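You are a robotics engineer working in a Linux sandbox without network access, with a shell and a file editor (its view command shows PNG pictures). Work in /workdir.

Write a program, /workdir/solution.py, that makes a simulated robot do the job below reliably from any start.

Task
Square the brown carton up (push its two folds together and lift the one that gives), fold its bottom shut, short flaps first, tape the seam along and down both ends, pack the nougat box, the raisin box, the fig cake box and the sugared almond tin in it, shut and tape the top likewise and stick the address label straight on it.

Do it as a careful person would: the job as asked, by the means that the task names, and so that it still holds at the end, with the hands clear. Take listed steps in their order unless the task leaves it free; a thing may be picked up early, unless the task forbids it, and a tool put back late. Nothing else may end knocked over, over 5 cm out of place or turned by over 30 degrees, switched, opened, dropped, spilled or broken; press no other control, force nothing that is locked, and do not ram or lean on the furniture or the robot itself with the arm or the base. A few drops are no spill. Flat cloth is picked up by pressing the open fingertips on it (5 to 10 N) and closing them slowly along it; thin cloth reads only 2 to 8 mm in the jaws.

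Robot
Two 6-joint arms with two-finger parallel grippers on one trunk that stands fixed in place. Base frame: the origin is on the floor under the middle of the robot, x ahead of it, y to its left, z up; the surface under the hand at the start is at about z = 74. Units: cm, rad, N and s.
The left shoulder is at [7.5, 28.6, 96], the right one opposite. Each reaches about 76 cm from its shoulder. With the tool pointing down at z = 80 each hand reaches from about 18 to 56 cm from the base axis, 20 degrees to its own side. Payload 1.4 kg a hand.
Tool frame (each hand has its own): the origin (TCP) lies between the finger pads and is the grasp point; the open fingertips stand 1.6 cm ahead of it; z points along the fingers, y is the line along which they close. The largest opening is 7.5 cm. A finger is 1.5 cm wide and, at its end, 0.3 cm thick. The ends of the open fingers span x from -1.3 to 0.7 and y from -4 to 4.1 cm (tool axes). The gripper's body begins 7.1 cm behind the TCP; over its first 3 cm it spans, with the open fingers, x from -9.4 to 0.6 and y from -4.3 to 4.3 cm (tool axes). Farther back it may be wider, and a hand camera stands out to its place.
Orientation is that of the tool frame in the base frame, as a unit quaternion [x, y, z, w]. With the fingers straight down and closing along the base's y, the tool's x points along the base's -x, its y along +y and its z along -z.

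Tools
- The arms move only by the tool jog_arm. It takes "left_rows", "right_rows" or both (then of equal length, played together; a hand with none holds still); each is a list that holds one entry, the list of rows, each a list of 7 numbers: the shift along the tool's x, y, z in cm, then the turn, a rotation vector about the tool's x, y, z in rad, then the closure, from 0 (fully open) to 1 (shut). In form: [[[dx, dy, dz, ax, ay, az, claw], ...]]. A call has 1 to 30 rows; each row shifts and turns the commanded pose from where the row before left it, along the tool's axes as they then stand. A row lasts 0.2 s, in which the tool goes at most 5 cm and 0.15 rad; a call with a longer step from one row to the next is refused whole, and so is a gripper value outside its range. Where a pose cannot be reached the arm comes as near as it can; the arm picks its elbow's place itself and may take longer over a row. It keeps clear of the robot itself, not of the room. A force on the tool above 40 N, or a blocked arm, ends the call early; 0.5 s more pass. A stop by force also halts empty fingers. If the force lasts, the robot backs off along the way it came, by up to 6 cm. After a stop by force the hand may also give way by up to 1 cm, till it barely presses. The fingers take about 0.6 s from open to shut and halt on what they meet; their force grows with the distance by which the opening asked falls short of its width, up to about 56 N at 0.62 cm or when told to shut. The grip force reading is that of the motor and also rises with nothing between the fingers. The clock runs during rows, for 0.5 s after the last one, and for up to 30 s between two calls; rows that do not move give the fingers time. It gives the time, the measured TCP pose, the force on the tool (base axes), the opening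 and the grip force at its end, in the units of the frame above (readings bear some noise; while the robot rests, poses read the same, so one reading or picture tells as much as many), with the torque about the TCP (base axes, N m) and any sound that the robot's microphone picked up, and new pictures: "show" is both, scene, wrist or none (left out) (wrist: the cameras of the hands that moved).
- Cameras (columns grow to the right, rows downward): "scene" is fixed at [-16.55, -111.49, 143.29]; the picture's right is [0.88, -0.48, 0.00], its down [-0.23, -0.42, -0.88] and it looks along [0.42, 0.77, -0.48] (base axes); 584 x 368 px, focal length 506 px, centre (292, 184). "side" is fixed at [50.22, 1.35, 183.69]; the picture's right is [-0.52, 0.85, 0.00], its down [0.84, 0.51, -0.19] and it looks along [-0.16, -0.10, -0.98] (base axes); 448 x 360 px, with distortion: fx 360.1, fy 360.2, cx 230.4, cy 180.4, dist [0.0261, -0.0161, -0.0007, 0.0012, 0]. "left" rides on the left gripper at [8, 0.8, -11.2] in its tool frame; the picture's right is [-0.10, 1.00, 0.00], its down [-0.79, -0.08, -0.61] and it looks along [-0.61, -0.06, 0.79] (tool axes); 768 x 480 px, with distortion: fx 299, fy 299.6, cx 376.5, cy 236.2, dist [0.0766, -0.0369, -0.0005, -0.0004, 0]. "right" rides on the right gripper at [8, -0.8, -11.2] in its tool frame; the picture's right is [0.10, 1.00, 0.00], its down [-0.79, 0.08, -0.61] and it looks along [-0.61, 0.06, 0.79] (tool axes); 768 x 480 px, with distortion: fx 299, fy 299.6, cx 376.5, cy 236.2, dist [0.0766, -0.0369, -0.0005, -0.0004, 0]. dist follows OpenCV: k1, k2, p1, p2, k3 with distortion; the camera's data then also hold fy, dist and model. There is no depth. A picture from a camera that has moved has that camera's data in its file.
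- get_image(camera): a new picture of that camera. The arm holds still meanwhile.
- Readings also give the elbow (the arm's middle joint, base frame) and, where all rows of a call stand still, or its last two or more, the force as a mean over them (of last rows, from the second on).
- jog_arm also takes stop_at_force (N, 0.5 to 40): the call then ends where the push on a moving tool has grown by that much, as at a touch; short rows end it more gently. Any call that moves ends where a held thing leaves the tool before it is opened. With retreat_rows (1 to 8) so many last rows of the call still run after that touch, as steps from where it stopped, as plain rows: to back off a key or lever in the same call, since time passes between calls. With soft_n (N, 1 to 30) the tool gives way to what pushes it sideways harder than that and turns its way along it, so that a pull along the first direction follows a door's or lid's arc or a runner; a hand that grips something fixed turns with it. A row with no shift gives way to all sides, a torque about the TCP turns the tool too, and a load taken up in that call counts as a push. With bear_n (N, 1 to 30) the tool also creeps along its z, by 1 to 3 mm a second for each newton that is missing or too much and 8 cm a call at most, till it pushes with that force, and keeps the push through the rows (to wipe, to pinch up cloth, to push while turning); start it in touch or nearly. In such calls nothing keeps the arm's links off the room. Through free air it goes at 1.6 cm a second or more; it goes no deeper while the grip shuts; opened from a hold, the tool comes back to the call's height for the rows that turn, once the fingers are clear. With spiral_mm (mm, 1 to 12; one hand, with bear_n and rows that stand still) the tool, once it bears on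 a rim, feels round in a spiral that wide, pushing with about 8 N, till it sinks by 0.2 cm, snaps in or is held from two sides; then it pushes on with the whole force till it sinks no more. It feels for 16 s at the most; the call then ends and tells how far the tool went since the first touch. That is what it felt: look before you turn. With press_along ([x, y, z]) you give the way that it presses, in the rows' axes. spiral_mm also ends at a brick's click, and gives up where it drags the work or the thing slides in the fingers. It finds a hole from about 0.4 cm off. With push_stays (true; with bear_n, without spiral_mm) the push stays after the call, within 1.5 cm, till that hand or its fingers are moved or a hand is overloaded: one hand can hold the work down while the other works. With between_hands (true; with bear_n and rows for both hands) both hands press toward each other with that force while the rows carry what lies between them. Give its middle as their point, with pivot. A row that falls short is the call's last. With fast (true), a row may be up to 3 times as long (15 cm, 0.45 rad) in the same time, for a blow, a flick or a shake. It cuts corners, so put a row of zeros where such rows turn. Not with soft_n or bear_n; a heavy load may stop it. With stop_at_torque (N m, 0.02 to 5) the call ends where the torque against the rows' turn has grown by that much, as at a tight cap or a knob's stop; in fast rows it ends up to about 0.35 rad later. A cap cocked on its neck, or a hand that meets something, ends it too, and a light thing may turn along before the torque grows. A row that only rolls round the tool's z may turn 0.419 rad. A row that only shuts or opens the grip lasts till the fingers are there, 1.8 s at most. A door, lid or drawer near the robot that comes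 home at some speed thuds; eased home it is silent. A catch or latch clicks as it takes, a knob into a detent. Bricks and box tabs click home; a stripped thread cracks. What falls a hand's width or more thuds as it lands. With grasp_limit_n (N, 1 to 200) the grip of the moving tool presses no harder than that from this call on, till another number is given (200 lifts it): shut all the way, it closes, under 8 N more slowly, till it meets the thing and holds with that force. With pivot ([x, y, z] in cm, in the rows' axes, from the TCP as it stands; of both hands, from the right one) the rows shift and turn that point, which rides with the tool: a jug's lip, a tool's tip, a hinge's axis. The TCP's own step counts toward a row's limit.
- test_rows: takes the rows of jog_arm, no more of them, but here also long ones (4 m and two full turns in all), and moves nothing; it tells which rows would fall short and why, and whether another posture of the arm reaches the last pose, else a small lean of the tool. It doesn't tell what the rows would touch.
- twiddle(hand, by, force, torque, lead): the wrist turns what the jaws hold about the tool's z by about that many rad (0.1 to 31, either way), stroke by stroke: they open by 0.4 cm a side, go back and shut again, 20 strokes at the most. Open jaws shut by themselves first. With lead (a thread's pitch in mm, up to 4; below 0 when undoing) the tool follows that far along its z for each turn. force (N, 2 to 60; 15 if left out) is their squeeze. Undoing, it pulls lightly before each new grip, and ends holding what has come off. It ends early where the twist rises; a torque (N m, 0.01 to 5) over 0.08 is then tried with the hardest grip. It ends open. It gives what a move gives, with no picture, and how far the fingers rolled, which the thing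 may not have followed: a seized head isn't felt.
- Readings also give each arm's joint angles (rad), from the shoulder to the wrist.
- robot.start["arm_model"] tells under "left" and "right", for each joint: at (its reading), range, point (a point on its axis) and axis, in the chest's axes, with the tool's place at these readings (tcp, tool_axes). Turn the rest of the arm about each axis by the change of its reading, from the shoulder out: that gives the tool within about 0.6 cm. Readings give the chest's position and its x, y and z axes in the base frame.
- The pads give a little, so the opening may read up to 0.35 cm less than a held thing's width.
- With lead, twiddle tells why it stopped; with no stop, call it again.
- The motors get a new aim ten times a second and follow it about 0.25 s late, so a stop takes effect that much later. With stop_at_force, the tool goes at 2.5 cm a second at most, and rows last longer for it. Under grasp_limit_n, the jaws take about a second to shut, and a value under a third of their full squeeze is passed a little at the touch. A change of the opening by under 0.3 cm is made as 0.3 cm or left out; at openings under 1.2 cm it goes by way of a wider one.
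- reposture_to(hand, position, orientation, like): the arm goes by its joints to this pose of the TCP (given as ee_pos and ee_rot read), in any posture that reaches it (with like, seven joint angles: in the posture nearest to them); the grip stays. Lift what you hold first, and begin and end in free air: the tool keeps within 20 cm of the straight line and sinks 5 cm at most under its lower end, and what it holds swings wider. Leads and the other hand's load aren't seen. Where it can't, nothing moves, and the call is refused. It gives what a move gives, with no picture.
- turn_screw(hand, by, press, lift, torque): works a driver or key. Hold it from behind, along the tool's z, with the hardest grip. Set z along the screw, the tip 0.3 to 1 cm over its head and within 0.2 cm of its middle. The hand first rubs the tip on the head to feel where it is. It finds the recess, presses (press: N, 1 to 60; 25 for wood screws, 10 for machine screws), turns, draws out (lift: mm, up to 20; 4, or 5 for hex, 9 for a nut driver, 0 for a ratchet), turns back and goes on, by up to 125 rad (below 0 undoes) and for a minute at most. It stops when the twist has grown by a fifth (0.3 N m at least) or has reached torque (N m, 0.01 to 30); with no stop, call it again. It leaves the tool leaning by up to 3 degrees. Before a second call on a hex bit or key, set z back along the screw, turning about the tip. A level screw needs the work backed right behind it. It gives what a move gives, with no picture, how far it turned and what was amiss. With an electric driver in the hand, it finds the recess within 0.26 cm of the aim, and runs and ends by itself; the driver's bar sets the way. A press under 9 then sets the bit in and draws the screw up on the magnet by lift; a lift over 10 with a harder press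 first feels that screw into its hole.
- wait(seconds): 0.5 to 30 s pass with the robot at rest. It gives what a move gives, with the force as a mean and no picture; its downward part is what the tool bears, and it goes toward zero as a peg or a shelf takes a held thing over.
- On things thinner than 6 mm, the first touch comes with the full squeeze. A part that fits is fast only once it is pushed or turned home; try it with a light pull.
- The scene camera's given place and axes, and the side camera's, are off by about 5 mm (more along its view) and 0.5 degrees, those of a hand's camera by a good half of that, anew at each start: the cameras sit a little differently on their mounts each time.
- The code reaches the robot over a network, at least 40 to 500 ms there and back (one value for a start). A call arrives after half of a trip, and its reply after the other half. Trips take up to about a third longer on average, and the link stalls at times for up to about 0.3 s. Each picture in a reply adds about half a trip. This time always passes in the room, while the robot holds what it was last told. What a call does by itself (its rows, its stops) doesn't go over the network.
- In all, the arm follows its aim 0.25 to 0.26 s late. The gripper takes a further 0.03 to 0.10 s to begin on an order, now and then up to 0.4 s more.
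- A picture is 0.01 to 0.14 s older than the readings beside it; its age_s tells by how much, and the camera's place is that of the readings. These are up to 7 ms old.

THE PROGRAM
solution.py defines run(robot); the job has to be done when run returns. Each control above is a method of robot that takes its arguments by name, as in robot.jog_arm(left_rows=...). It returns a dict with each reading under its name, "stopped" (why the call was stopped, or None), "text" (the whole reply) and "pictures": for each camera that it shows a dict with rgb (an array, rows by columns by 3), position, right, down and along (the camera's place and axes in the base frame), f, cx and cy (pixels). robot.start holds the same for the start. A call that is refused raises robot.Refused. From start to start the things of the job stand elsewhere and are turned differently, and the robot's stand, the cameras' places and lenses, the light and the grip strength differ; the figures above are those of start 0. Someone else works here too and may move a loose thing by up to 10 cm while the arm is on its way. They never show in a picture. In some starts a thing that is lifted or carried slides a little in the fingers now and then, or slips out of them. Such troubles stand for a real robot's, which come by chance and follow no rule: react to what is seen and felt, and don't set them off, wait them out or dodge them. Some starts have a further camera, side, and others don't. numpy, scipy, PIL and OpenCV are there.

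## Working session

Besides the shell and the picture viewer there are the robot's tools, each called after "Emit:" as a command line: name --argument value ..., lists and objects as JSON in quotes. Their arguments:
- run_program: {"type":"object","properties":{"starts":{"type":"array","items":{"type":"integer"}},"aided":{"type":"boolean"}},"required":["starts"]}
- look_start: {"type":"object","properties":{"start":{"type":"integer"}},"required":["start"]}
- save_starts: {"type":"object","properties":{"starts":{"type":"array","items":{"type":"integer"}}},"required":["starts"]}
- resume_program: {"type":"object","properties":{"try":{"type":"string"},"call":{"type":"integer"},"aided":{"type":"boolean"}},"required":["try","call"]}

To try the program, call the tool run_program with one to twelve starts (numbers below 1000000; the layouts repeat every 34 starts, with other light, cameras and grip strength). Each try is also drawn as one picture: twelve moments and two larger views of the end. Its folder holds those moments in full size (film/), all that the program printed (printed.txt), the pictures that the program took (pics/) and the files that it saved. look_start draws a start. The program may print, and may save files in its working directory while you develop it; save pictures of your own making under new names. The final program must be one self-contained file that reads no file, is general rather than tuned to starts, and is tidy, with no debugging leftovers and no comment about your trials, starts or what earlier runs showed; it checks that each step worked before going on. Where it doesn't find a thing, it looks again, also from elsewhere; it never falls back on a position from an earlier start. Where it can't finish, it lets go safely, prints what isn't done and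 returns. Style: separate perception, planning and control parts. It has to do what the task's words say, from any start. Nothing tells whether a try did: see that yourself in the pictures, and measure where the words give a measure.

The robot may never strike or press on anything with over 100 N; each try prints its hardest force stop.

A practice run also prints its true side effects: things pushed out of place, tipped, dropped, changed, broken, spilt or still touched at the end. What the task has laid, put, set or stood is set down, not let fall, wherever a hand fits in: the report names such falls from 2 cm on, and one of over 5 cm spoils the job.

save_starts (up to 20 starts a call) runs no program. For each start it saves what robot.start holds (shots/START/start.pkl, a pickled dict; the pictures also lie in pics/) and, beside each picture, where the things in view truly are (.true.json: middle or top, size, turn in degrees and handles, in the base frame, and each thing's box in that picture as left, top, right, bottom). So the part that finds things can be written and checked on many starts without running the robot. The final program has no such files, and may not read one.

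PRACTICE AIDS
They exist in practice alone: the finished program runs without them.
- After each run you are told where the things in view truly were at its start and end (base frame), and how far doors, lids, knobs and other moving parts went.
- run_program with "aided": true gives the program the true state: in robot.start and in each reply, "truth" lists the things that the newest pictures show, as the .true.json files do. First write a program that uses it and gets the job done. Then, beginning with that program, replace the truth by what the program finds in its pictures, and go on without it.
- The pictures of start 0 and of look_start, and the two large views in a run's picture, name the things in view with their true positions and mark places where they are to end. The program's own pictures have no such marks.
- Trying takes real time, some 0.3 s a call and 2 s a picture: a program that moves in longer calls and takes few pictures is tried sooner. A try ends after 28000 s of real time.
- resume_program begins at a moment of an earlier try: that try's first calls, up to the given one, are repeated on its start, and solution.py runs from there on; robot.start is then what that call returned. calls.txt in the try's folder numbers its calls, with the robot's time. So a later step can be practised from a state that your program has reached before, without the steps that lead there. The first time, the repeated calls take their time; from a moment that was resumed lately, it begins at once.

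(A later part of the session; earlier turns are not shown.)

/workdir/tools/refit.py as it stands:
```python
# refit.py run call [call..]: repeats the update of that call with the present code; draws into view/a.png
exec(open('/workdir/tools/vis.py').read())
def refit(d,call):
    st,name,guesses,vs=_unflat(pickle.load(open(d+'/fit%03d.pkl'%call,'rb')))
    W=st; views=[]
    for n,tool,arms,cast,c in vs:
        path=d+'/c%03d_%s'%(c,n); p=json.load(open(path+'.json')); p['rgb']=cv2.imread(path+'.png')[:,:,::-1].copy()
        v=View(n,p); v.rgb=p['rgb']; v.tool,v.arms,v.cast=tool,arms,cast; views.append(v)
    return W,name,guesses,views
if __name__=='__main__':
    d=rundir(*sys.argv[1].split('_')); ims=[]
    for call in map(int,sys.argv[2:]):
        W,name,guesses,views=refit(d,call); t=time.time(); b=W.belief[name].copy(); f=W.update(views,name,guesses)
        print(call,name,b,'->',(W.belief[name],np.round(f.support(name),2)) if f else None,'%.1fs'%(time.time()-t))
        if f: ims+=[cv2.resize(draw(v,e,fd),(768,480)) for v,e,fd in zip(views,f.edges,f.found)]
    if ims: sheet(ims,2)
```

```bash
cd /workdir; sed -n 376,700p src/j_skills.py
```

```text
class Handling(Skill):
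    """Takes things up, and sets them down."""

    def take(self, plan, force, width, weight, balls):
        rig, hand = self.rig, plan.hand
        self.world.expect(plan.thing)
        self.approach(plan, lambda: {hand: plan.hover}, 0)
        rig.reach(**{hand: plan.pose.shifted(Z * 2).ahead(-0.7)})
        rig.move(**{hand: plan.pose}, speed=4)
        check(rig.arms[hand].error[2] > -1.0, f'the fingers do not get down beside the {plan.thing}')
        rig.settle(hand)
        rig.grip(force, hand)
        check(-0.7 < rig.gap(hand) - width < 0.3, f'the {plan.thing} is not squarely between the fingers')
        rig.arms[hand].carry(weight, plan.grip.inv() @ (Z * 2.5), balls)
        self.world.take(plan.thing, hand, plan.grip)
        rig.move(**{hand: plan.pose.shifted(Z * 8)})

    def lower(self, hand, way):
        """Lowers what the hand carries along the way, and stops holding its weight."""
        rig = self.rig
        for pose in way[:-1]:
            rig.move(**{hand: pose}, speed=7)
            check(norm(rig.arms[hand].error) < 2.0, 'something is in the way')
            check(rig.gap(hand) > 1, 'the jaws are empty')
            rig.settle(hand, within=0.3, tries=1)
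        rig.move(**{hand: way[-1]}, speed=3)
        rig.arms[hand].carry()
        rig.move(**{hand: ()})

    def set_down(self, plan):
        rig, hand = self.rig, plan.hand
        pose = plan.place @ self.world.place(plan.thing).inv()
        rig.travel(hand, pose.shifted(Z * 7))
        self.lower(hand, [pose.shifted(Z * z) for z in (2, 0.1)])
        self.world.expect(plan.thing, plan.place, rest=())
        rig.move(**{hand: 0}, rest=3)
        rig.move(**{hand: [pose.shifted(Z * 2).ahead(-0.7), pose.shifted(Z * 3).ahead(-4)]})


class Filling(Handling):
    """Moves the goods out of the way, and later into the carton."""

    def take_goods(self, plan):
        ware = self.world.shapes[plan.thing]
        self.take(plan, 18 if plan.thing == TIN else 14, ware.size[1], 1.2, goods_load(ware, plan.grip))

    def shows_inside(self, name):
        plan = copy.copy(self.schedule.pack)
        plan.follow(self.world)
        self.rig.travel('left', plan.above(name), 0, [name])
        return (self.world.colour([self.rig.view('left')], GOODS[name].paint, plan.floor()) or 0) > 0.015

    def recover(self, name):
        """Finds a thing that has left the jaws. It is packed if it shows in the carton, or was over it and shows nowhere else."""
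        world = self.world
        if world.shapes['carton'] is lying_carton:
            return self.eyes.seek(name)
        if not self.shows_inside(name):
            with contextlib.suppress(Trouble):
                self.eyes.seek(name)
            if footprint(world.place('carton')).distance(world.place(name).p + Z) > 0:
                return
        world.remove(name)

    def any_grip(self, name):
        grips = [goods_grip(self.world.shapes[name], cos_sin(tilt)[1] + along, tilt) for along in (0, -1.5, 1.5)[:1 if name == TIN else 3]
                 for tilt in (0, 15, -15, 30, 45, 60)]
        return Fetching.best(self.world, name, grips, 3)

    def park(self, name, for_long=True, shunned=()):
        world = self.world
        if name not in world.held:
            if for_long and not self.schedule.in_the_way(world, name):
                return
            self.take_goods(self.any_grip(name))
        self.set_down(self.schedule.parking(world, name, for_long, shunned))

    def clear(self):
        """Parks the goods that are in the way, those first that are easiest to take."""
        waiting = set(GOODS)
        while names := [name for name in sorted(waiting) if self.schedule.in_the_way(self.world, name)]:
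            name = min(names, key=lambda name: self.any_grip(name).lack)
            self.insist(self.park, name)
            waiting.remove(name)

    def pack(self, name):
        rig, world, plan = self.rig, self.world, copy.copy(self.schedule.pack)
        if name not in world.shapes:
            return
        if world.swing(name) > plan.SWING:
            self.park(name, for_long=False)
        if name not in world.held:
            self.bring(plan, TOP_UP)
            shunned = [world.place(name).p] if self.attempt in (2, 4) else []
            if shunned or self.schedule.packing_grip(world, name).lack > 2.5:
                self.park(name, False, shunned)
            self.take_goods(self.schedule.packing_grip(world, name))
        plan.follow(world)
        plan.shy = 0.5 * min(self.attempt, 3)
        world.expect('carton', spread=0.4)
        self.approach(plan, lambda: dict(left=plan.above(name)), 1)
        check(world.swing(name) <= plan.SWING, f'the {name} has swung round in the jaws')
        way = [foot @ plan.grip(name) for foot in plan.way(name)]
        self.lower('left', way[1:])
        world.expect(name, plan.way(name)[-1], rest=())
        rig.move(left=1 - (world.shapes[name].size[1] + 0.9) / FULL_GAP, rest=3)
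        rig.move(left=way[-2::-1])
        self.recover(name)
        check(name not in world.shapes, f'the {name} is not in the carton')


class Taping(Handling):
    """Rolls the tape up the far wall, along the seam and down the near wall, while the left hand holds the carton."""
    origin = None

    @property
    def parted(self):
        return self.rig.heard.rfind('snap') > self.rig.heard.rfind('rip')

    def roll(self, plan, *way, tries=1):
        """Leads the roller along the way; gives what it lacks of the end, in the carton's axes."""
        arm = self.rig.arms['right']
        arm.point = plan.grip.inv().p
        if way[1:]:
            self.rig.move(right=[plan.roller(*at) for at in way[:-1]], speed=4)
        self.rig.track(tries, 0.4, 4, right=plan.roller(*way[-1]))
        error, arm.point = arm.error, TIP
        return error @ plan.place.R

    def roll_on_wall(self, plan, *way):
        """The same against an end wall, which may give way: the plan moves along with it, by the distance given back."""
        lack = self.roll(plan, *way)[0]
        self.rig.arms['right'].aim.trim -= 0.8 * lack * plan.place.R[:, 0]
        plan.place = plan.place @ Pose(X * -lack)
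        return -lack

    def watch(self, plan, *hands):
        """Looks where the shut carton has got to."""
        self.foresee(plan.place, rest=(self.world.rest('carton')[0], 90, 88, 90, 88))
        if self.eyes.see('carton', *hands):
            plan.follow(self.world)

    def take_gun(self, plan):
        """Takes the gun up, drawing it nearer first if it lies too far off for the grip."""
        place = self.world.place('gun')
        fetch, self.origin = best_of(self.world, plan.gun_fetches(place), 1.5), self.origin or place
        if norm(fetch.place.p - place.p) > 1:
            self.draw(best_of(self.world, Drawing.options(fetch.place, place)), HANDLE_WIDTH)
        self.take(fetch, 200, HANDLE_WIDTH, 4.0, plan.gun_load())

    def tape(self, hinge):
        rig, world, plan = self.rig, self.world, self.fitted(self.schedule.seal[hinge])
        if 'gun' not in world.held:
            self.take_gun(plan)
        world.expect('carton', spread=0.4)
        self.approach(plan, lambda: dict(left=plan.weigh(7), right=plan.roller(plan.END + 1.8, 3, 36)), 0.2)
        for z, force in ((3.6, 1), (2, 7), (0.2, plan.WEIGHT)):
            error = rig.track(2, left=plan.weigh(z, force))
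        check(error < 1.5, 'the long flaps do not lie flat')
        felt = copy.copy(plan)
        self.lay_far_leg(felt)
        self.lay_far_half(plan, felt)
        self.lay_near_half(felt)
        self.push_on(felt, plan.pushed.place)
        self.lay_near_leg(felt)
        world.expect('carton', spread=1.0)
        views = self.eyes.see('carton', 'left')
        check(views and min(self.flaps[1::2]) > 75, 'the tape does not hold the flaps')

    def lay_leg(self, plan, side, stops, forces):
        """Rolls along the far (1) or near (-1) wall by the stops (z, slope), ever harder till the tape is heard running.
        It eases off where the carton slides, and sooner where that is toward the table's edge."""
        wall, off, yielded = side * plan.END, side * (plan.END + 1.0), 0.0
        for force in forces:
            self.roll(plan, (off, *stops[0]), tries=3)
            self.rig.heard, before = '', yielded
            for stop in (stops[0], *stops):
                push = np.clip(force + 1.2 + 1.5 * yielded, 3, force) if side > 0 else force * (1 if abs(yielded - before) < 3 else 0.6)
                yielded += self.roll_on_wall(plan, (wall, *stop, -side * push))
            if 'rip' in self.rig.heard:
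                return
            self.roll(plan, (off + side * 0.5, *stops[-1]))
        raise Trouble('the tape does not take on an end wall')

    def lay_far_leg(self, plan):
        end, r = plan.END, plan.ROLLER
        self.roll(plan, (end + 1.8, 1, 28), (end + 1.8, 1 - plan.leg, 18))
        self.lay_leg(plan, 1, [(-plan.leg, 10), (-0.6 * plan.leg, 13), (-1.2, 20)], (4, 5.5, 7))
        self.roll(plan, (end + 0.3, 0.3, 28), tries=2)
        self.watch(plan, *HANDS)
        self.roll(plan, (end - 0.2 * r, r, 32), (end - r - 1.4, r + 0.5, 33, -2), tries=2)

    def lay_seam(self, plan, *stops):
        for x, slope, press in stops:
            lack = self.roll(plan, (x, plan.ROLLER, slope, -2, press))
            if lack[0] < -1.2:
                self.rig.relax('right')
                self.roll(plan, (x - lack[0], plan.ROLLER + 0.9, slope, -2), (x, plan.ROLLER + 0.9, slope, -2), tries=2)
                lack = self.roll(plan, (x, plan.ROLLER, slope, -2, press))
            check(abs(lack[1]) < 2.2 and lack[2] < 1.8, 'the roller has left the seam')
        check('rip' in self.rig.heard and 'snap' not in self.rig.heard, 'the tape does not run')
        self.rig.heard = ''

    def lay_far_half(self, held, plan):
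        """Rolls up to the left hand, which then lets go and looks where the carton is."""
        edge, stop = plan.END - plan.ROLLER, (plan.place.inv() @ held.place).p[0] + held.HALFWAY
        self.rig.heard = ''
        self.lay_seam(plan, (edge - 1.8, 30, 4), ((edge + stop) / 2 - 0.5, 23, 6), (stop, 17, 6))
        self.rig.move(left=held.release())
        self.watch(plan, *HANDS)

    def lay_near_half(self, plan):
        end, r = plan.END, plan.ROLLER
        self.lay_seam(plan, (-2, 28, 6), (-6.7, 39, 6), (r + 0.8 - end, 42, 5))
        self.roll(plan, (r + 0.6 - end, r + 0.6, 42), tries=3)
        self.roll(plan, (-end - 0.5, r, 42), (-end - 0.6, -0.8, 43))
        self.roll(plan, (-end - 0.5, -1.6, 43), tries=3)

    def push_on(self, plan, goal):
        """Pushes the carton on with the roller, to where the gun has room at the near wall."""
        start, distance = plan.place, (plan.place.inv() @ goal.p)[0]
        for share in np.linspace(0, 1, 6):
            plan.place = start @ Pose(X * distance * share)
            self.roll(plan, (-plan.END, -1.7 - 0.5 * share, 44 + 11 * share, plan.drag))
        self.foresee(plan.place)

    def lay_near_leg(self, plan):
        """Rolls down the near wall while the left hand holds the carton, and tips the blade against it."""
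        rig, end, leg = self.rig, plan.END, plan.leg
        rig.travel('left', plan.side_hold(4), 1)
        rig.reach(left=plan.side_hold(2))
        rig.move(left=plan.side_hold(0.2, plan.WEIGHT), speed=4)
        self.watch(plan, 'left')
        check(not self.parted, 'the tape has parted')
        self.lay_leg(plan, -1, [(-2, 55), (-1 - leg / 2, 55), (-leg, 55)], (6, 8.5, 11))
        for slope in (44, 37, 30):
            if not self.parted:
                self.roll(plan, (-end, -leg, slope, 4))
        self.roll(plan, (-end - 3.8, -leg, 35), (-end - 3.8, 2, 35))
        self.world.expect('carton', plan.place)
        rig.move(left=[plan.side_hold(1), plan.side_hold(3).ahead(-10)])

    def put_back(self, hinge=TOP_UP):
        """Lays the gun down as near its first place as the grip allows and, after its last use, pushes it all the way there."""
        world, plan = self.world, copy.copy(self.schedule.seal[hinge])
        if 'gun' in world.held:
            plan.follow(world)
            self.set_down(best_of(world, plan.gun_fetches(self.origin), 1.0))
        if hinge == TOP_UP and (self.origin.gap(world.place('gun')) > vec(3.2, 0.3)).any():
            self.draw(best_of(world, Drawing.options(self.origin, world.place('gun'))), HANDLE_WIDTH)


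class Sticking(Skill):
    """Takes the label off its feeder and sticks it on the lid."""
    peeled = None

    def peel(self):
        rig, world = self.rig, self.world
        plan = self.peeled = best_of(world, (self.fitted(Peeling(roll=roll)) for roll in (90, -90)), 1.8)
        world.expect('feeder')
        self.approach(plan, lambda: dict(left=plan.pinch(5.5, 1)), 0.6)
        rig.reach(left=plan.pinch(2.6, 0.2), speed=5)
        rig.reach(left=plan.pinch(), speed=4)
        rig.grip(40, 'left')
        rig.move(left=plan.way(), speed=4)
        patch = np.array([(x, y, FEEDER_HEIGHT + 0.05) for x in np.arange(-1, 4.5) for y in np.arange(-2.5, 3)])
        check((world.colour(self.eyes.views('left'), 'white', plan.place @ patch) or 0) < 0.3, 'the label is still on the feeder')
        rig.arms['left'].carry(0.02, TIP, np.array([(0, 0, 4, 4.0), (0, 0, 8, 4.0)]))

    def stick(self):
        rig, world = self.rig, self.world
        plan = self.fitted(Labelling(yaw=self.peeled.yaw, roll=self.peeled.roll))
        world.expect('carton', spread=0.4)
        self.approach(plan, lambda: dict(left=plan.lay(-2.6, 9), right=plan.sweep(4, 4, 0, 9)), 1)
        rig.reach(left=[plan.lay(x, z) for x, z in ((-2.6, 6.2), (-3.5, 4), (-4.1, 2), (-4.3, 0.9))], speed=3)
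        rig.reach(right=[plan.sweep(3.5, 2.5), plan.sweep(3.5, 0.8)])
        rig.move(right=[plan.sweep(3.5, 0), plan.sweep(3.5, 0, 5)], speed=3, rest=2)
        rig.move(right=plan.sweep(1, 0, 5), speed=3)
        rig.arms['left'].carry()
        rig.move(left=(plan.lay(-4.3, 1.3), 0.85), rest=4)
        rig.move(left=[plan.lay(-7.4, 1.3), plan.lay(-9.9, 3.5)], speed=3)
        with contextlib.suppress(Trouble):
            self.eyes.rest('left')
        rig.move(right=plan.sweep(-5, 0, 5), speed=3)
        rig.lift(6, 'right')
        spot = plan.place @ plan.SPOT
        world.put('label', partial(label_blocks, spot.p[2] - TABLE + 0.1), (*spot.p[:2], spot.yaw), (1.5, 1.0, 4.0))
        views = self.eyes.views(*HANDS)
        check(world.update(views, 'label') and world.update(views, 'carton'), 'the label is not on the lid')
        check(abs(wrap(world.place('label').yaw - world.place('carton').yaw)) < 8, 'the label is askew')

    def withdraw(self):
        self.eyes.rest(*HANDS[::-1 if self.attempt % 2 else 1])
```

```bash
cd /workdir; sed -n 405,505p src/g_plans.py; sed -n 596,800p src/g_plans.py
```

```text
                dict(left=Push(self.hold(3.2, -6, -1.2), -2.5 * Z), right=self.long_pinch(1, 38, 2)),
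                *(dict(right=self.long_pinch(*at).ahead(-back)) for at, back in (((1, 0), 6.5), ((1, 70, 2), 0), ((3, 0, 6), 6.5), ((3, 0), 0)))]


def gun_grip(tilt, along):
    """The right hand's pose on the gun's handle, from the roller."""
    c, s = cos_sin(tilt)
    return Pose((along, HANDLE_Y, -0.4), aim(vec(s, 0, -c), vec(-1, 0, -1)))


class Sealing(Folding):
    """With the carton lengthwise: the second long flap is bent, both are folded and held, and the tape is rolled on."""
    FREE = dict(lean=(20, 6), weigh_tilt=(48, 3), weigh_x=(-6.5, 0.6), weigh_yaw=(-14, 6), grip_tilt=(30, 6), grip_along=(-18.6, 1.0),
                shift=(7, 3), side_lean=(40, 5))
    ROLLER, HALFWAY, WEIGHT, APART = 1.25, 3.0, 15.0, 4.6
    END = SHORT_WALL + BOARD / 2 + ROLLER
    GUN_BALLS = np.array([(0, 0, 1.5, 1.7), (0, 0, -1.5, 1.7), (-4, 2, 0, 3.5), (-10.1, 5.7, 0, 6.2), (-20, 3, 0, 2), (-26.5, 3, 0, 2.3)])
    held = None

    @property
    def grip(self):
        return self.held or gun_grip(self.grip_tilt, self.grip_along)

    def follow(self, world):
        super().follow(world)
        self.held = (world.place('gun') @ GUN_ROLLER).inv() if 'gun' in world.held else None

    @property
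    def pushed(self):
        return self.at(self.place @ Pose(X * self.shift))

    @property
    def leg(self):
        """How far the roller goes down an end wall; the top's tape keeps to the wall's upper half."""
        return 4.3 if self.hinge == TOP_UP else 5.3

    @property
    def drag(self):
        """What it takes to slide the carton, which is packed once its top is up."""
        return 2.8 if self.hinge == TOP_UP else 0.6

    def longs(self, angle, force=0.0, out=0.0, up=0.0):
        orientations = [rot(Y, -self.lean) @ down(-90 * side, 47) for side in (1, -1)]
        return self.pair(self.place, LONG_WALL, self.hinge, -2, orientations, angle, force, out, up)

    def weigh(self, z, force=0.0, back=0.0, aside=0.0):
        """The left hand's open jaws astride the seam, near its near end."""
        R = down(self.weigh_yaw, self.weigh_tilt - 5 * (self.hinge == BOTTOM_UP))
        return Push(self.place @ tip_at((self.weigh_x - back, aside, self.hinge + z), R, EDGE), -Z * force, EDGE)

    def release(self):
        return [self.weigh(1), self.weigh(2.5, 0, 2.5), self.weigh(4, 0, 3, 13)]

    def side_hold(self, z, force=0.0):
        """The left fingertips' outer side, which grips well, on the lid beside the tape; it also pulls against the roller."""
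        R, own = rot(Z, -74) @ rot(Y, -self.side_lean) @ down(90), vec(-0.25, 0.3, 1.6)
        return Push(self.place @ tip_at((-4.5, 4.4, self.hinge + z), R, own), self.place.R @ vec(-0.2, 0, -1) * force, own)

    def roller(self, x, z, slope, ahead=0.0, press=0.0):
        """The right hand with the gun's roller over the seam, z above the lid, and the handle so far from upright."""
        c, s = cos_sin(slope)
        frame = Pose((x, 0, self.hinge + 0.2 + z), np.column_stack([(s, 0, -c), (c, 0, s), -Y]))
        return Push(self.place @ frame @ self.grip, self.place.R @ vec(ahead, 0, -press), self.grip.inv().p)

    def gun_fetches(self, place):
        """Plans for taking the gun from the place, and from ever nearer ones at which it points more away from the arm."""
        outward = unit((place.p - ARM_BASE['right']) * (1, 1, 0))
        turn = wrap(heading(outward) - place.yaw)
        return (Fetching(place.shifted(-outward * by).spun(np.clip(turn, -4 * by, 4 * by)), thing='gun', hand='right',
                         grip=GUN_ROLLER @ self.grip) for by in (0, 2, 3, 4, 5, 6, 8, 10))

    def gun_load(self):
        return np.c_[self.grip.inv() @ self.GUN_BALLS[:, :3], self.GUN_BALLS[:, 3]]

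    def stances(self):
        end, pushed, weigh = self.END, self.pushed, self.weigh(0.2, self.WEIGHT)
        hold, slid, halfway = pushed.side_hold(0.2, self.WEIGHT), self.at(self.place @ Pose(X * -0.4)), self.roller(self.HALFWAY, self.ROLLER, 17, 0, 6)
        return [dict(right=self.long_pinch(3, 0)), dict(right=self.long_pinch(3, 70, 2)), dict(right=self.leaving(3)[-1]),
                self.longs(22, 0, 4.5, 1), self.longs(60, 6), self.longs(84, 6), dict(left=self.weigh(7)),
                dict(left=weigh, right=self.roller(end + 1.0, -self.leg, 10)),
                dict(left=weigh, right=self.roller(end, -self.leg, 10, -4.5)), dict(left=weigh, right=self.roller(end - 2.7, self.ROLLER, 33, 0, 4)),
                *(dict(left=pose, right=halfway) for pose in (weigh, *self.release()[:2])),
                dict(left=self.release()[2], right=slid.roller(2 - end, self.ROLLER, 42, 0, 5)),
                dict(right=slid.roller(-end - 0.5, -1.6, 43)), dict(left=hold, right=pushed.roller(-end - 1, -2, 55)),
                dict(left=hold, right=pushed.roller(-end, -self.leg, 55, 6)), dict(left=hold, right=pushed.roller(-end - 3.8, -self.leg, 35)),
                *self.sequel(pushed.place @ Pose(X * 1.0)).first_stances()]

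    def footprints(self):
        return [footprint(self.place), footprint(self.pushed.place @ Pose(X * 1.5))]

    def obstacles(self, world):
        return world.blocks('carton', 'gun', *GOODS)

    def wants(self, world):
        balls = hand_balls(FULL_GAP)
        centres = GUN_ROLLER @ self.grip @ balls[:, :3]
        off_reel = (gun_blocks(Pose())[0].distance(centres) - balls[:, 3]).min() if not self.held else 1
        return np.r_[super().wants(world), shortfall(centres[-1, 2], 3.6, 0.3), shortfall(off_reel, 0.3, 0.15)]


class Toppling(Plan):

    first_stances = stances


def goods_grip(ware, along, tilt):
    """The left hand's pose on one of the goods, from its foot."""
    depth = 2.4 if ware.round else 3.6 if ware.rolls else 2.1
    return tip_at((along, 0, max(0.9, ware.size[2] - depth)), down(0, tilt))


def goods_load(ware, grip):
    length, width, height = ware.size
    return np.array([(*(grip.inv() @ vec(x, 0, height / 2)), math.hypot(width, height) / 2 + 0.3)
                     for x in vec(-1, 0, 1) * (length - width) / 2])


def claim(world, name):
    """The room that one of the goods needs for the fingers that take it."""
    length, width, _ = world.shapes[name].size
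    size = (width + 6, width + 6, 50) if world.shapes[name].round else (length + 3, width + 2 * FINGER_ROOM, 50)
    return Block(world.place(name), size)


class Fetching(Plan):
    """A hand takes a thing from the place, or sets it down there; grip is its pose from the thing."""
    OPENING, SPARE = FULL_GAP, 1.0
    # Ways for the jaws to stand off true, so that they right the thing as they shut: what it costs, skew, lean and shift.
    SLANTS = ((0, 0, 0, 0), (1.0, 0, 8, 0), (1.4, 9, 0, 0), (1.8, 0, 8, -0.5), (2.2, 9, 8, 0), (2.2, 9, -8, 0), (2.9, 15, 0, 0))
    hand, twist, cost = 'left', Pose(), 0.0

    @classmethod
    def best(cls, world, thing, grips, dearest):
        """The best of the grips, over the turns that leave the thing alike and the slants that cost no more than that."""
        place, alike, found = world.place(thing), world.shapes[thing].round, []
        facing = heading(place.p - ARM_BASE['left']) - place.yaw
        spins = sorted(range(0, 360, 15 if alike else 180), key=lambda spin: abs(wrap(spin - facing)))

        def options(cost, skew, lean, shift):
            for grip, spin, side in itertools.product(grips, spins, (1, -1) if cost else (1,)):
                tips = Pose(grip @ TIP)
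                twist = Pose().spun(spin) @ tips @ Pose(Y * side * shift, rot(Z, side * skew) @ rot(X, side * lean)) @ tips.inv()
                yield cls(place @ twist, thing=thing, grip=grip, twist=twist, cost=cost)

        for slant in cls.SLANTS[:1 if alike else None]:
            if slant[0] <= dearest and all(plan.lack > slant[0] + 0.3 for plan in found):
                found.append(best_of(world, options(*slant), slant[0] + 0.3))
        return min(found, key=lambda plan: plan.lack)

    @property
    def pose(self):
        return self.place @ self.grip

    @property
    def hover(self):
        return self.pose.shifted(Z * 3).ahead(-4)

    def follow(self, world):
        self.place = world.place(self.thing) @ self.twist

    def stances(self):
        return [{self.hand: pose} for pose in (self.pose, self.hover, self.pose.shifted(Z * 2).ahead(-0.7), self.pose.shifted(Z * 7))]

    def wants(self, world):
        """Reach comes first; the label that sticks out of the feeder is given a wide berth."""
        room = Room(world, self.hand, self.own(self.hand), self.obstacles(world)[-1:])
        q, margins = map(np.array, zip(*(room.posture(stance[self.hand]) for stance in self.stances())))
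        return np.r_[super().wants(world), shortfall(margins, 0.06, 0.004), shortfall(room.gaps(q)[:, -1], 1.6, 0.4), self.cost]

    def obstacles(self, world):
        return world.blocks(self.thing) + [Block(world.place('feeder'), (*LABEL, 2 * FEEDER_HEIGHT))]

    def footprints(self):
        return []


class Packing(Plan):
    """The left hand sets the goods side by side on the carton's floor."""
    # For each, in packing order: its x, y and lean as it is let go, and the grip's place along it and tilt.
    SLOTS = {'nougat box': (-3.5, -4.0, -15, 0.8, -13), 'fig cake box': (-4.7, 1.7, -4, 0.6, -18),
             'raisin box': (4.7, 1.7, -5, 0.6, -17), TIN: (6.2, -3.9, -14, 0, -24)}
    OPENING, SWING = 6.0, 14
    held, shy = {}, 0.0

    def follow(self, world):
        super().follow(world)
        self.held = {name: world.place(name).inv() for name in world.held if world.swing(name) <= self.SWING}

    def grip(self, name):
        return self.held.get(name) or goods_grip(GOODS[name], *self.SLOTS[name][3:])

    def way(self, name):
        """The thing's foot, from above the flaps down to its slot; shy is how much farther it keeps from the walls."""
        x, y, lean = self.SLOTS[name][:3]
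        steps = [(-2.5, 22.3, -22, 0), (-2.5, 19.3, -22, 0), (0.26 * y - 1.6, 12, min(lean, -10), 1), (0.37 * y - 1, 8.5, min(lean, -5), 1),
                 (y, 4.2 if name == TIN else 3.6, lean, 0.4), (y, 0.5, lean, 0.2)]
        inward = -self.shy * np.sign((x, y, 0))
        return [self.place @ Pose(vec(x, y, z + abs(cos_sin(lean)[1]) * 2.6) + share * inward, rot(X, lean) @ rot(Z, 180 * (x > 0)))
                for y, z, lean, share in steps]

    def above(self, name):
        return self.way(name)[0] @ self.grip(name)

    def floor(self):
        """Points all over the carton's inside, about as high as the goods."""
        return self.place @ np.array([(x, y, 3.0) for x in np.arange(-10, 10.1) for y in np.arange(-6.5, 6.6)])

    def stances(self):
        return [dict(left=foot @ self.grip(name)) for name in self.SLOTS for foot in self.way(name)[1:]]


class Schedule:
    """The plans of all the steps, each at the place where it has most room, and the part of the table that they need."""

    def __init__(self, world):
        def placed(leeway, *plans):
            tune(world, plans, vec(*leeway))
            return plans[0]

        self.square = placed((8, 10, 12), Squaring(on_table(49.5, -9, 0)))
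        self.upend = Upending(start=self.square.fold @ Pose((HEIGHT / 2 + 0.8, LENGTH / 2, 0)))
        self.tuck = {BOTTOM_UP: placed((5, 5, 8), Tucking(on_table(41.5, -3.5, 64), hinge=BOTTOM_UP), self.upend),
                     TOP_UP: placed((5, 5, 8), Tucking(on_table(41.5, -3.5, 64), hinge=TOP_UP))}
        self.seal = {BOTTOM_UP: placed((5, 6, 10), Sealing(on_table(46, -11, 0), hinge=BOTTOM_UP, sequel=Toppling.starting)),
                     TOP_UP: placed((5, 6, 10), Sealing(on_table(47, -12, 0), hinge=TOP_UP, sequel=Labelling))}
        self.topple = placed((5, 6, 10), Toppling(on_table(51, -4, 0), start=self.seal[BOTTOM_UP].pushed.place @ Pose(X)))
        self.right = placed((5, 6, 10), Righting(on_table(44, -4, 10), start=self.topple.place))
        self.pack = placed((6, 8, 12), Packing(on_table(40, -2.5, 55)))
        self.slide = placed((), Sliding(self.square.place, start=world.place('carton')))
        plans = [self.square, self.upend, *self.tuck.values(), *self.seal.values(), self.topple, self.right, self.pack]
        moves = [(self.right, self.pack), (self.pack, self.tuck[TOP_UP])] + [(self.tuck[hinge], self.seal[hinge]) for hinge in self.tuck]
        moves = [placed((), Moving(b.place, start=a.place, shares=(0.25, 0.5, 0.75))) for a, b in moves]
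        self.footprints = [block for plan in plans + moves + [self.slide] for block in plan.footprints()]
        balls = np.vstack([plan.taken(world) for plan in plans])
        self.balls = balls[balls[:, 2] - balls[:, 3] < TABLE + 9]

    def room(self, points):
        """From the points to what the carton and the arms will take up."""
        arms = spatial.distance.cdist(points.reshape(-1, 3), self.balls[:, :3]) - self.balls[:, 3]
        return np.minimum(distances(self.footprints, points).min(-1), arms.min(1).reshape(points.shape[:-1]))

    def packing_grip(self, world, name, dearest=1.5):
        return Fetching.best(world, name, [goods_grip(world.shapes[name], *Packing.SLOTS[name][3:])], dearest)

    def in_the_way(self, world, name):
        return self.room(rim(world.blocks_of(name))).min() < 2.0

    def parking(self, world, name, for_long, shunned):
        """The plan for setting the thing in the hand down at a free place, away from the shunned points and, if possible,
        one from which it can be packed."""
        grip, later = world.place(name).inv(), copy.deepcopy(world)
        if for_long:
            later.expect('carton', self.pack.place, shape=partial(standing_carton, TOP_UP), rest=np.zeros(5))
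        best = None
        for lack, spot in self.spots(world, name, math.degrees(math.acos(-grip.R[2, 2])), for_long, shunned):
            if best and best.lack < lack + 0.3:
                break
            put = Fetching(spot, thing=name, grip=grip)
            later.expect(name, spot, rest=())
            again = min(self.packing_grip(later, name, 0).lack, 4 if for_long else 99)
            put.lack = max(lack, put.wants(world).max(), again * (0.35 if for_long else 1))
            best = put if not best or put.lack < best.lack else best
        return best

    def spots(self, world, name, tilt, for_long, shunned):
        """Places for a thing that is held with that tilt, with what they lack: the best, and those toward the corner, first."""
        grid = np.stack(np.meshgrid(np.arange(20, 66.0), np.arange(2, 62.0), np.arange(-90, 91, 30)), -1).reshape(-1, 3)
        out = grid[:, :2] - ARM_BASE['left'][:2]
        reach, askew = norm(out), abs(np.degrees(np.arctan2(out[:, 1], out[:, 0])) - grid[:, 2])
        fits = (reach > 24 + 0.2 * tilt) & (reach < 45 + 0.4 * tilt) & (askew < 95 - 1.2 * tilt)
        for point in shunned:
            fits &= norm(grid[:, :2] - point[:2]) > 5
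        places = [on_table(*spot) for spot in grid[fits]]
        lacks = np.concatenate([self.cramped(world, name, places[i:i + 200], for_long) for i in range(0, len(places), 200)])
        lacks = np.maximum(lacks, np.clip(reach[fits] - 44, 0, 1.2))
        order = np.argsort(lacks + (grid[fits] @ vec(1, -1, 0) * for_long + askew[fits] / 10) / 200)
        return [(lacks[i], places[i]) for i in order[:200]]

    def cramped(self, world, name, places, for_long):
        """What the thing, and the fingers at it, lack in room at each of the places."""
        length, width, height = world.shapes[name].size
        outline = np.array([(u * length / 2, v * width / 2, 1) for u in np.linspace(-1, 1, 5) for v in (-1, 0, 1)])
        fingers = np.array([(x, v * (width / 2 + FINGER_ROOM), 1) for x in (-2.5, 0, 2.5) for v in (-1, 1)])
        outline, fingers = (np.array([place @ points for place in places]) for points in (outline, fingers))
        others = world.blocks(name, 'carton') if for_long else world.blocks(name)
        lacks = [(1.5 - world.spare(outline).min(1)) / 0.5, (2 - distances(others, outline).min((1, 2))) / 0.5,
                 -distances(others, fingers).min((1, 2)) / 0.4]
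        lacks += [-claim(world, thing).distance(outline).min(1) / 0.4 for thing in GOODS if thing in world.shapes and thing != name]
        if for_long:
            lacks.append((3 - self.room(outline + Z * (height - 1)).min(1)) / 0.7)
        return np.max(lacks, 0)
```

```bash
cd /workdir; timeout 500 python3 tools/ends.py 124_200 124_203 124_204 124_205 2>&1 | tail -3; ls runs/124_start200 | grep -v "^c[0-9]\|^fit" | head -20
```

```text
calls.txt
film
film.png
log.pkl
pics
printed.txt
solution.py
states.pkl
trace.txt
```

View /workdir/view/a.png

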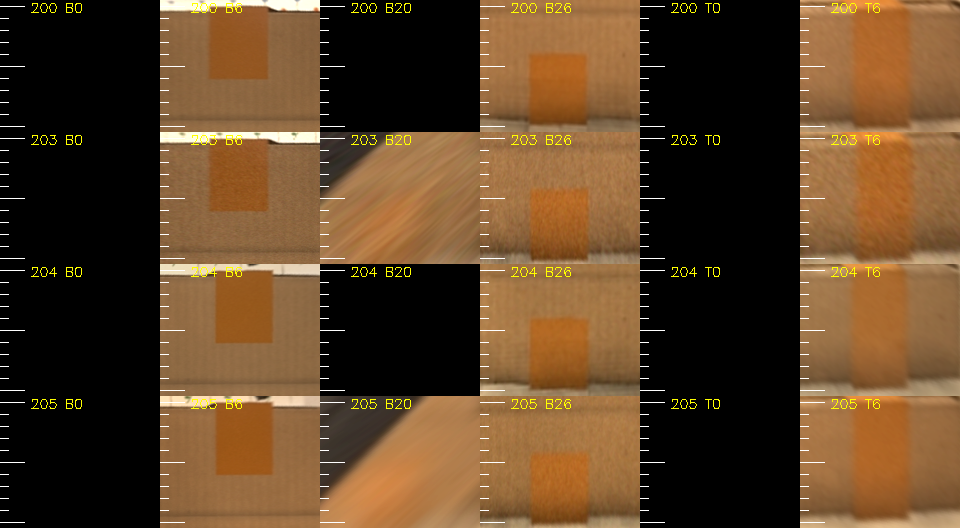

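View /workdir/runs/124_start203/film.png

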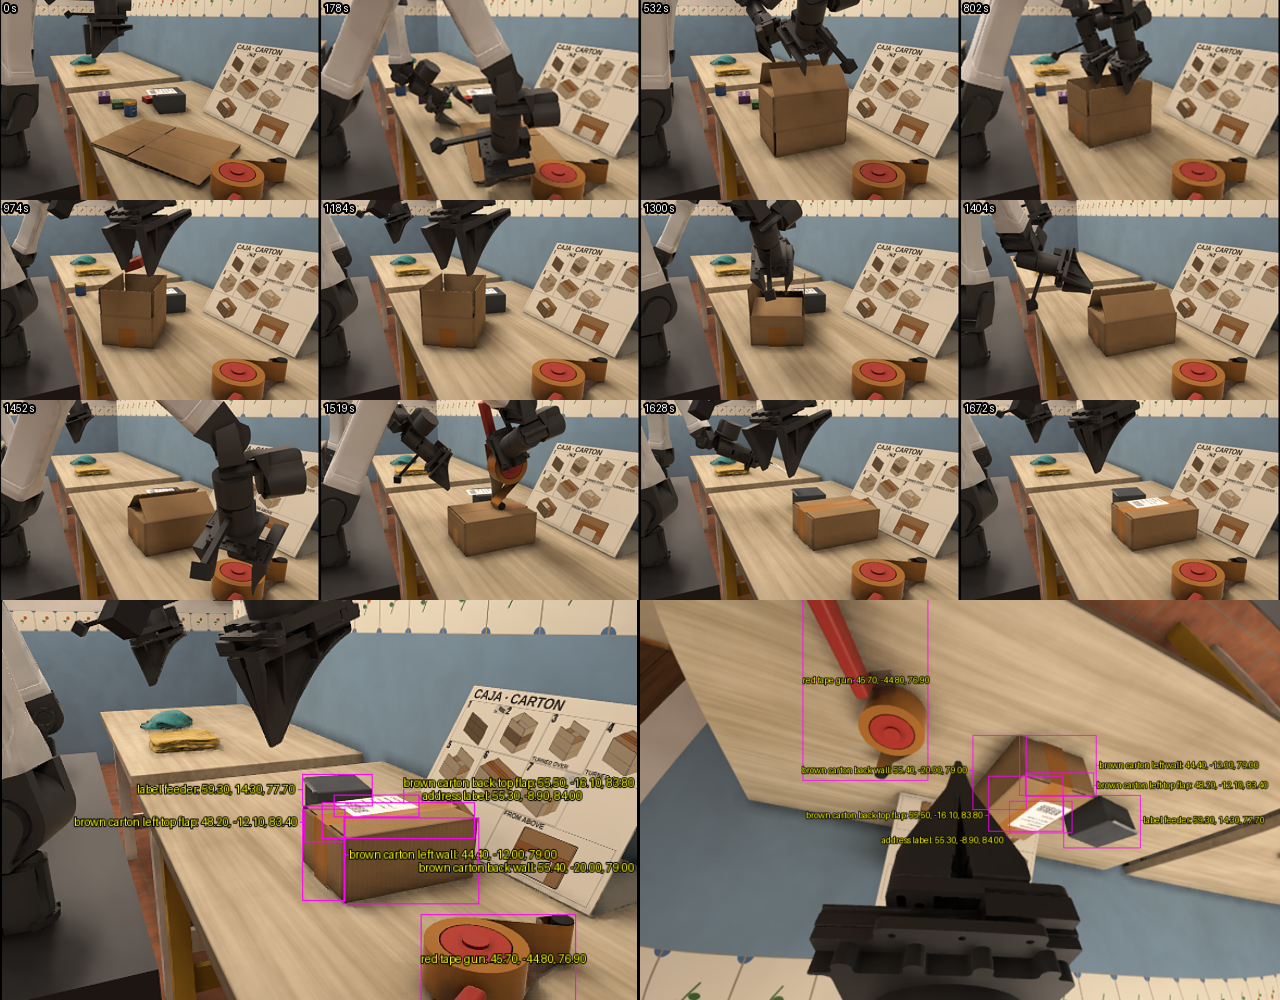

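```bash
cd /workdir; cat tools/roller.py | head -30; for s in 200 203 204 205 206 207 208 209; do echo "== $s"; grep -n "heard\|>> *2[345]\|>> *1[01]" runs/124_start$s/trace.txt | cut -c1-110 | head -50 | tr '\n' ';' | cut -c1-1500; echo; done | head -c 7000
```

```text
# roller.py run a b: roller against the BELIEVED carton (for unaided runs)
exec(open('/workdir/tools/vis.py').read())
d=rundir(*sys.argv[1].split('_')); L=log_of(d); np.set_printoptions(precision=1)
a,b=int(sys.argv[2]),int(sys.argv[3])
F=[f for f in sorted(glob.glob(d+'/fit*.pkl')) if a-40<int(f.split('fit')[-1][:-4])<b+60]; Ws=[(int(f.split('fit')[-1][:-4]),_unflat(pickle.load(open(f,'rb')))[0]) for f in F]; Ws=[(c,w) for c,w in Ws if 'gun' in w.held]
for r in L:
    if a<=r['call']<=b and r['name']!='get_image' and Ws:
        W=min([cw for cw in Ws if cw[0]>=r['call']] or Ws[-1:],key=lambda cw:abs(cw[0]-r['call']))[1]
        tl=lambda h:(lambda t:t.nudged(hand_slope(h,t)@r['flaws'][h]))(tool_of(r,h))
        C=W.place('carton'); G=C.inv()@tl('right')@W.place('gun')@GUN_ROLLER; h=W.shapes['carton'].args[0]
        print(('%d %s roller%s slope %.0f axis%s F%s %s'%(r['call'],[w for w in r['where'].split() if not w.startswith('roll')][0].split(':')[0][-9:],G.p-Z*(h+0.2),math.degrees(math.asin(G.R[0,0])),np.degrees(G.R[[0,2],2]),np.round(r['right_contact_force']).astype(int),r.get('heard') or '')).replace('[ ','[').replace('  ',' ').replace('. ',' '))
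== 200
60:#430 heard rip;61:#431 heard rip;63:#440 heard rip;64:#441 heard rip;65:#442 heard rip;67:#448 heard rip, rip;68:#449 heard rip;69:#450 heard rip;71:#471 heard rip;72:#474 heard rip;73:#476 heard snap;137:#882 heard rip;138:#883 heard snap, rip;139:#884 heard rip;140:#885 heard rip;142:#895 heard rip;143:#896 heard rip;144:#897 heard rip;146:#903 heard rip, rip;147:#904 heard rip;148:#905 heard rip;150:#929 heard rip;151:#931 heard rip;152:#932 heard snap, rip;153:#934 heard snap;

== 203
57:#339 heard rip;58:#340 heard rip;60:#349 heard rip;61:#350 heard rip;62:#351 heard rip;64:#357 heard rip, rip;65:#358 heard rip;66:#359 heard rip;68:#382 heard rip;69:#384 heard rip;70:#387 heard snap;151:#902 heard rip;152:#903 heard snap, rip;153:#904 heard snap, rip, snap, rip;154:#905 heard rip, rip;156:#915 heard rip;157:#916 heard rip;158:#917 heard rip;160:#923 heard rip, rip;161:#924 heard rip;162:#925 heard rip;164:#947 heard rip;165:#950 heard rip, snap, rip;166:#952 heard snap;

== 204
57:#366 heard rip;58:#367 heard rip, rip;60:#376 heard rip;61:#377 heard rip;62:#378 heard rip;64:#384 heard rip, rip;65:#385 heard rip;66:#386 heard rip;68:#408 heard rip;69:#411 heard rip;70:#413 heard snap;135:#814 heard rip;136:#816 heard snap, rip;137:#817 heard rip;139:#826 heard rip;140:#827 heard rip;141:#828 heard rip;143:#834 heard rip, rip;144:#835 heard rip;145:#836 heard rip;147:#859 heard rip;148:#862 heard rip;149:#864 heard snap;

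== 205
62:#403 heard rip;64:#413 heard rip;65:#414 heard rip;66:#415 heard rip;68:#421 heard rip, rip;69:#422 heard rip;70:#423 heard rip;72:#445 heard rip;73:#448 heard rip;74:#450 heard snap;144:#879 heard rip;145:#880 heard snap, rip;146:#881 heard rip;147:#882 heard rip;149:#891 heard rip;150:#892 heard rip;151:#893 heard rip;153:#899 heard rip, rip;154:#900 heard rip;155:#901 heard rip;157:#924 heard rip;158:#927 heard rip;159:#928 heard snap, rip, snap, rip;160:#929 heard snap;

== 206
61:#442 heard rip;63:#451 heard rip;64:#452 heard rip;65:#453 heard rip;67:#459 heard rip, rip;68:#460 heard rip;69:#461 heard rip;71:#484 heard rip;72:#486 heard rip;73:#489 heard snap;140:#907 heard rip;141:#909 heard snap, rip;143:#919 heard rip;144:#920 heard rip;145:#921 heard rip;147:#927 heard rip, rip;148:#928 heard rip;149:#929 heard rip;151:#950 heard rip;152:#953 heard rip, snap, rip;153:#954 heard snap, rip;154:#955 heard snap;

== 207
60:#405 heard rip;61:#406 heard rip, rip;63:#415 heard rip;64:#416 heard rip;65:#417 heard rip;67:#423 heard rip, rip;68:#424 heard rip;69:#425 heard rip;71:#447 heard rip;72:#450 heard rip;73:#452 heard snap;138:#859 heard rip;139:#861 heard rip;141:#871 heard rip;142:#872 heard rip;143:#873 heard rip;145:#879 heard rip, rip;146:#880 heard rip;147:#881 heard rip;149:#905 heard rip;150:#908 heard rip;151:#910 heard snap;

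== 208
57:#364 heard rip;58:#365 heard rip;60:#374 heard rip;61:#375 heard rip;62:#376 heard rip;64:#382 heard rip, rip;65:#383 heard rip;66:#384 heard rip;68:#403 heard rip;69:#406 heard rip;70:#408 heard snap;137:#822 heard rip;138:#824 heard snap, rip;139:#825 heard rip;141:#834 heard rip;142:#835 heard rip;143:#836 heard rip;145:#842 heard rip, rip;146:#843 heard rip;147:#844 heard rip;149:#868 heard rip;150:#871 heard rip;151:#873 heard snap;

== 209
57:#361 heard rip;59:#371 heard rip;60:#372 heard rip;61:#373 heard rip;63:#379 heard rip, rip;64:#380 heard rip;65:#381 heard rip;67:#403 heard rip;68:#406 heard rip;69:#408 heard snap;136:#825 heard rip;137:#826 heard snap, rip;138:#827 heard snap, rip, snap, rip;139:#828 heard rip;141:#838 heard rip;142:#839 heard rip;143:#840 heard rip;145:#846 heard rip;146:#847 heard rip, rip;147:#848 heard rip;149:#870 heard rip;150:#873 heard rip;151:#875 heard snap;
```

```bash
cd /workdir; cat /tmp/d1.txt | cut -c1-220; echo ------; cat /tmp/d2.txt | cut -c1-220
```

```text
32 sim 1181 calls 477 pics 220 cpu 43 fig(39,45) sug(48,43) nou(37,21)!3 slidelr1.0 bring bring | crack177 l trunk:-0.5
14 sim 1203 calls 496 pics 226 cpu 53 fig(42,35) rai(42,23) nou(52,21)!23 sug(51,36) slidelr1.0 draw2/8!0 bring fig(41,34) | lower401 l thing:0.2
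33 sim 1162 calls 474 pics 220 cpu 47 sug(30,50) slidelr1.0 bring nou(45,44) fig(38,24) bring | 
------
18 sim 67 calls 32 pics 9 cpu 22 fig(42,34) rai(42,22) nou(53,21)!36 | TROUBLE clear the work area: the left hand cannot reach its place (clear458 park451 set_down408)
17 sim 1175 calls 474 pics 220 cpu 36 fig(36,36) rai(36,27) nou(48,31) slidelr1.0 bring bring | 
12 sim 1192 calls 487 pics 223 cpu 45 fig(35,41) nou(38,32) sug(44,41) rai(35,21) slidelr1.0 bring bring | take391 l thing:0.1
13 sim 1181 calls 478 pics 220 cpu 39 fig(36,41) sug(45,41) nou(49,28) slidelr1.0 bring bring | take391 l thing:0.1
```

```bash
cd /workdir; python3 tools/roller.py 124_203 897 912; echo; python3 tools/roller.py 124_203 944 953; echo;  python3 tools/roller.py 124_203 335 343; python3 tools/roller.py 124_203 380 388; echo; python3 tools/roller.py 124_206 905 911;  python3 tools/roller.py 124_206 948 956
```

```text
897 tape roller[14.5 -0.1 3 ] slope 37 axis[0.2 0.6] F[1 0 -5] 
898 tape roller[14.5 -0.1 3 ] slope 37 axis[0.4 0.6] F[0 0 -5] 
899 y_far_leg roller[14.7 -0.2 1.6] slope 28 axis[-0.1 0.6] F[-1 0 -4] 
900 y_far_leg roller[14.5 -0.2 -2.9] slope 18 axis[-0  0.3] F[-3 1 -4] 
901 lay_leg roller[13.6 -0.2 -4.6] slope 10 axis[0.1 0.5] F[-2 0 -4] 
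902 lay_leg roller[12.7 0.2 -4.5] slope 10 axis[0.1 0.1] F[7 0 -5] rip
903 lay_leg roller[12.6 0.1 -3 ] slope 10 axis[0.4 0.2] F[-1 1 -5] snap, rip
904 lay_leg roller[12.6 0 -3.6] slope 13 axis[0.2 0.2] F[5 -1 -4] snap, rip, snap, rip
905 lay_leg roller[12.6 0 -1.4] slope 20 axis[0.5 0 ] F[6 -1 -5] rip, rip
906 y_far_leg roller[13 -0.4 0.2] slope 28 axis[-0  0.6] F[0 0 -5] 
907 y_far_leg roller[13 -0.1 0.4] slope 28 axis[0 0.6] F[2 0 -5] 
912 y_far_leg roller[12.3 -0  1.2] slope 32 axis[-0.2 0.7] F[2 -2 -4] 

946 lay_leg roller[-13.9  0.2 -1.9] slope 56 axis[-0  0.8] F[1 -1 -4] 
947 lay_leg roller[-12.6 -0.3 -2.1] slope 56 axis[-0.8 1.1] F[-7 0 -4] rip
948 lay_leg roller[-12.6 -0.2 -2.2] slope 56 axis[-0.7 1.2] F[-7 0 -3] 
949 lay_leg roller[-12.6  0  -3.1] slope 56 axis[-0.4 1.1] F[-7 0 -2] 
950 lay_leg roller[-12.6  0  -4.4] slope 55 axis[-0.4 1.1] F[-5 0 -3] rip, snap, rip
951 _near_leg roller[-12.5  0.2 -4.2] slope 45 axis[0 0.5] F[-3 0 -5] 
952 _near_leg roller[-12.6 -0  -4.1] slope 38 axis[0 0.5] F[-5 1 -4] snap
953 _near_leg roller[-16.4 -0.1 -4.5] slope 35 axis[-0  0.7] F[2 0 -4] 

335 y_far_leg roller[14.8 0.1 -4.1] slope 19 axis[0 -0.] F[-2 0 -4] 
336 lay_leg roller[13.8 -0 -5.2] slope 11 axis[0.2 0.1] F[-3 2 -4] 
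337 lay_leg roller[12.6 0.2 -5.5] slope 11 axis[0.5 0 ] F[1 0 -5] 
338 lay_leg roller[12.6 0 -5.3] slope 11 axis[0.6 -0 ] F[3 1 -5] 
339 lay_leg roller[12.6 0 -3.2] slope 14 axis[0.6 -0 ] F[8 0 -4] rip
340 lay_leg roller[12.6 -0.1 -1.3] slope 21 axis[0.3 0.1] F[7 0 -4] rip
341 y_far_leg roller[13.1 -0.1 0.4] slope 29 axis[0.3 0.4] F[1 -1 -3] 
380 lay_leg roller[-14.6  0.2 -1.6] slope 57 axis[0.2 0.1] F[1 1 -4] 
381 lay_leg roller[-14.8 -0  -2.1] slope 56 axis[0.1 0.2] F[0 0 -3] 
382 lay_leg roller[-13.1 -0.3 -2.2] slope 57 axis[-0.5 0.5] F[-6 2 -6] rip
383 lay_leg roller[-12.8 -0.2 -2.2] slope 57 axis[-0.6 0.6] F[-6 -1 -5] 
384 lay_leg roller[-12.7  0.3 -3.7] slope 56 axis[0.5 0.5] F[-6 0 -3] rip
385 lay_leg roller[-12.6  0.3 -5.2] slope 56 axis[0.8 0.1] F[-7 0 -2] 
386 _near_leg roller[-12.5  0.2 -5.1] slope 45 axis[0.9 -0.4] F[-6 1 -4] 
387 _near_leg roller[-12.6  0.2 -5.1] slope 38 axis[1 -0.8] F[-6 1 -5] snap
388 _near_leg roller[-16  -0.1 -5.2] slope 37 axis[0.2 -0.5] F[1 0 -4] 

905 y_far_leg roller[14.6 0 -2.9] slope 18 axis[-0.1 0.2] F[-2 1 -5] 
906 lay_leg roller[13.9 -0.1 -4.3] slope 10 axis[-0.3 0.3] F[-6 0 -6] 
907 lay_leg roller[12.7 0.3 -4.5] slope 9 axis[-0.2 0 ] F[7 0 -4] rip
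908 lay_leg roller[12.6 0.1 -4.5] slope 10 axis[-0.3 -0 ] F[6 0 -4] 
909 lay_leg roller[12.6 -0.2 -2.6] slope 13 axis[0 0.1] F[5 0 -4] snap, rip
910 lay_leg roller[12.6 -0.2 -1.4] slope 20 axis[-0.2 0.3] F[6 -1 -5] 
911 y_far_leg roller[13.1 -0.1 0.5] slope 28 axis[-0.3 0.5] F[2 0 -4] 
948 lay_leg roller[-14.5 -0  -2.5] slope 55 axis[-0.4 0.6] F[1 0 -5] 
949 lay_leg roller[-14.4 -0.1 -2.6] slope 54 axis[-0.6 0.8] F[-1 1 -5] 
950 lay_leg roller[-12.6 -0.1 -2.1] slope 54 axis[-0.4 0.6] F[-8 1 -4] rip
951 lay_leg roller[-12.6 -0.1 -2.2] slope 54 axis[-0.4 0.7] F[-8 0 -3] 
952 lay_leg roller[-12.6  0  -3.2] slope 53 axis[-0.2 0.6] F[-6 0 -3] 
953 lay_leg roller[-12.6  0.1 -4.3] slope 54 axis[-0.1 0.5] F[-6 1 -2] rip, snap, rip
954 _near_leg roller[-12.5  0.1 -4 ] slope 43 axis[0 0.2] F[-4 1 -6] snap, rip
955 _near_leg roller[-12.7  0.2 -4.1] slope 37 axis[-0 -0.4] F[-8 0 -3] snap
956 _near_leg roller[-15.9 -0.2 -4.3] slope 35 axis[-0.2 0.4] F[1 0 -4] 
```

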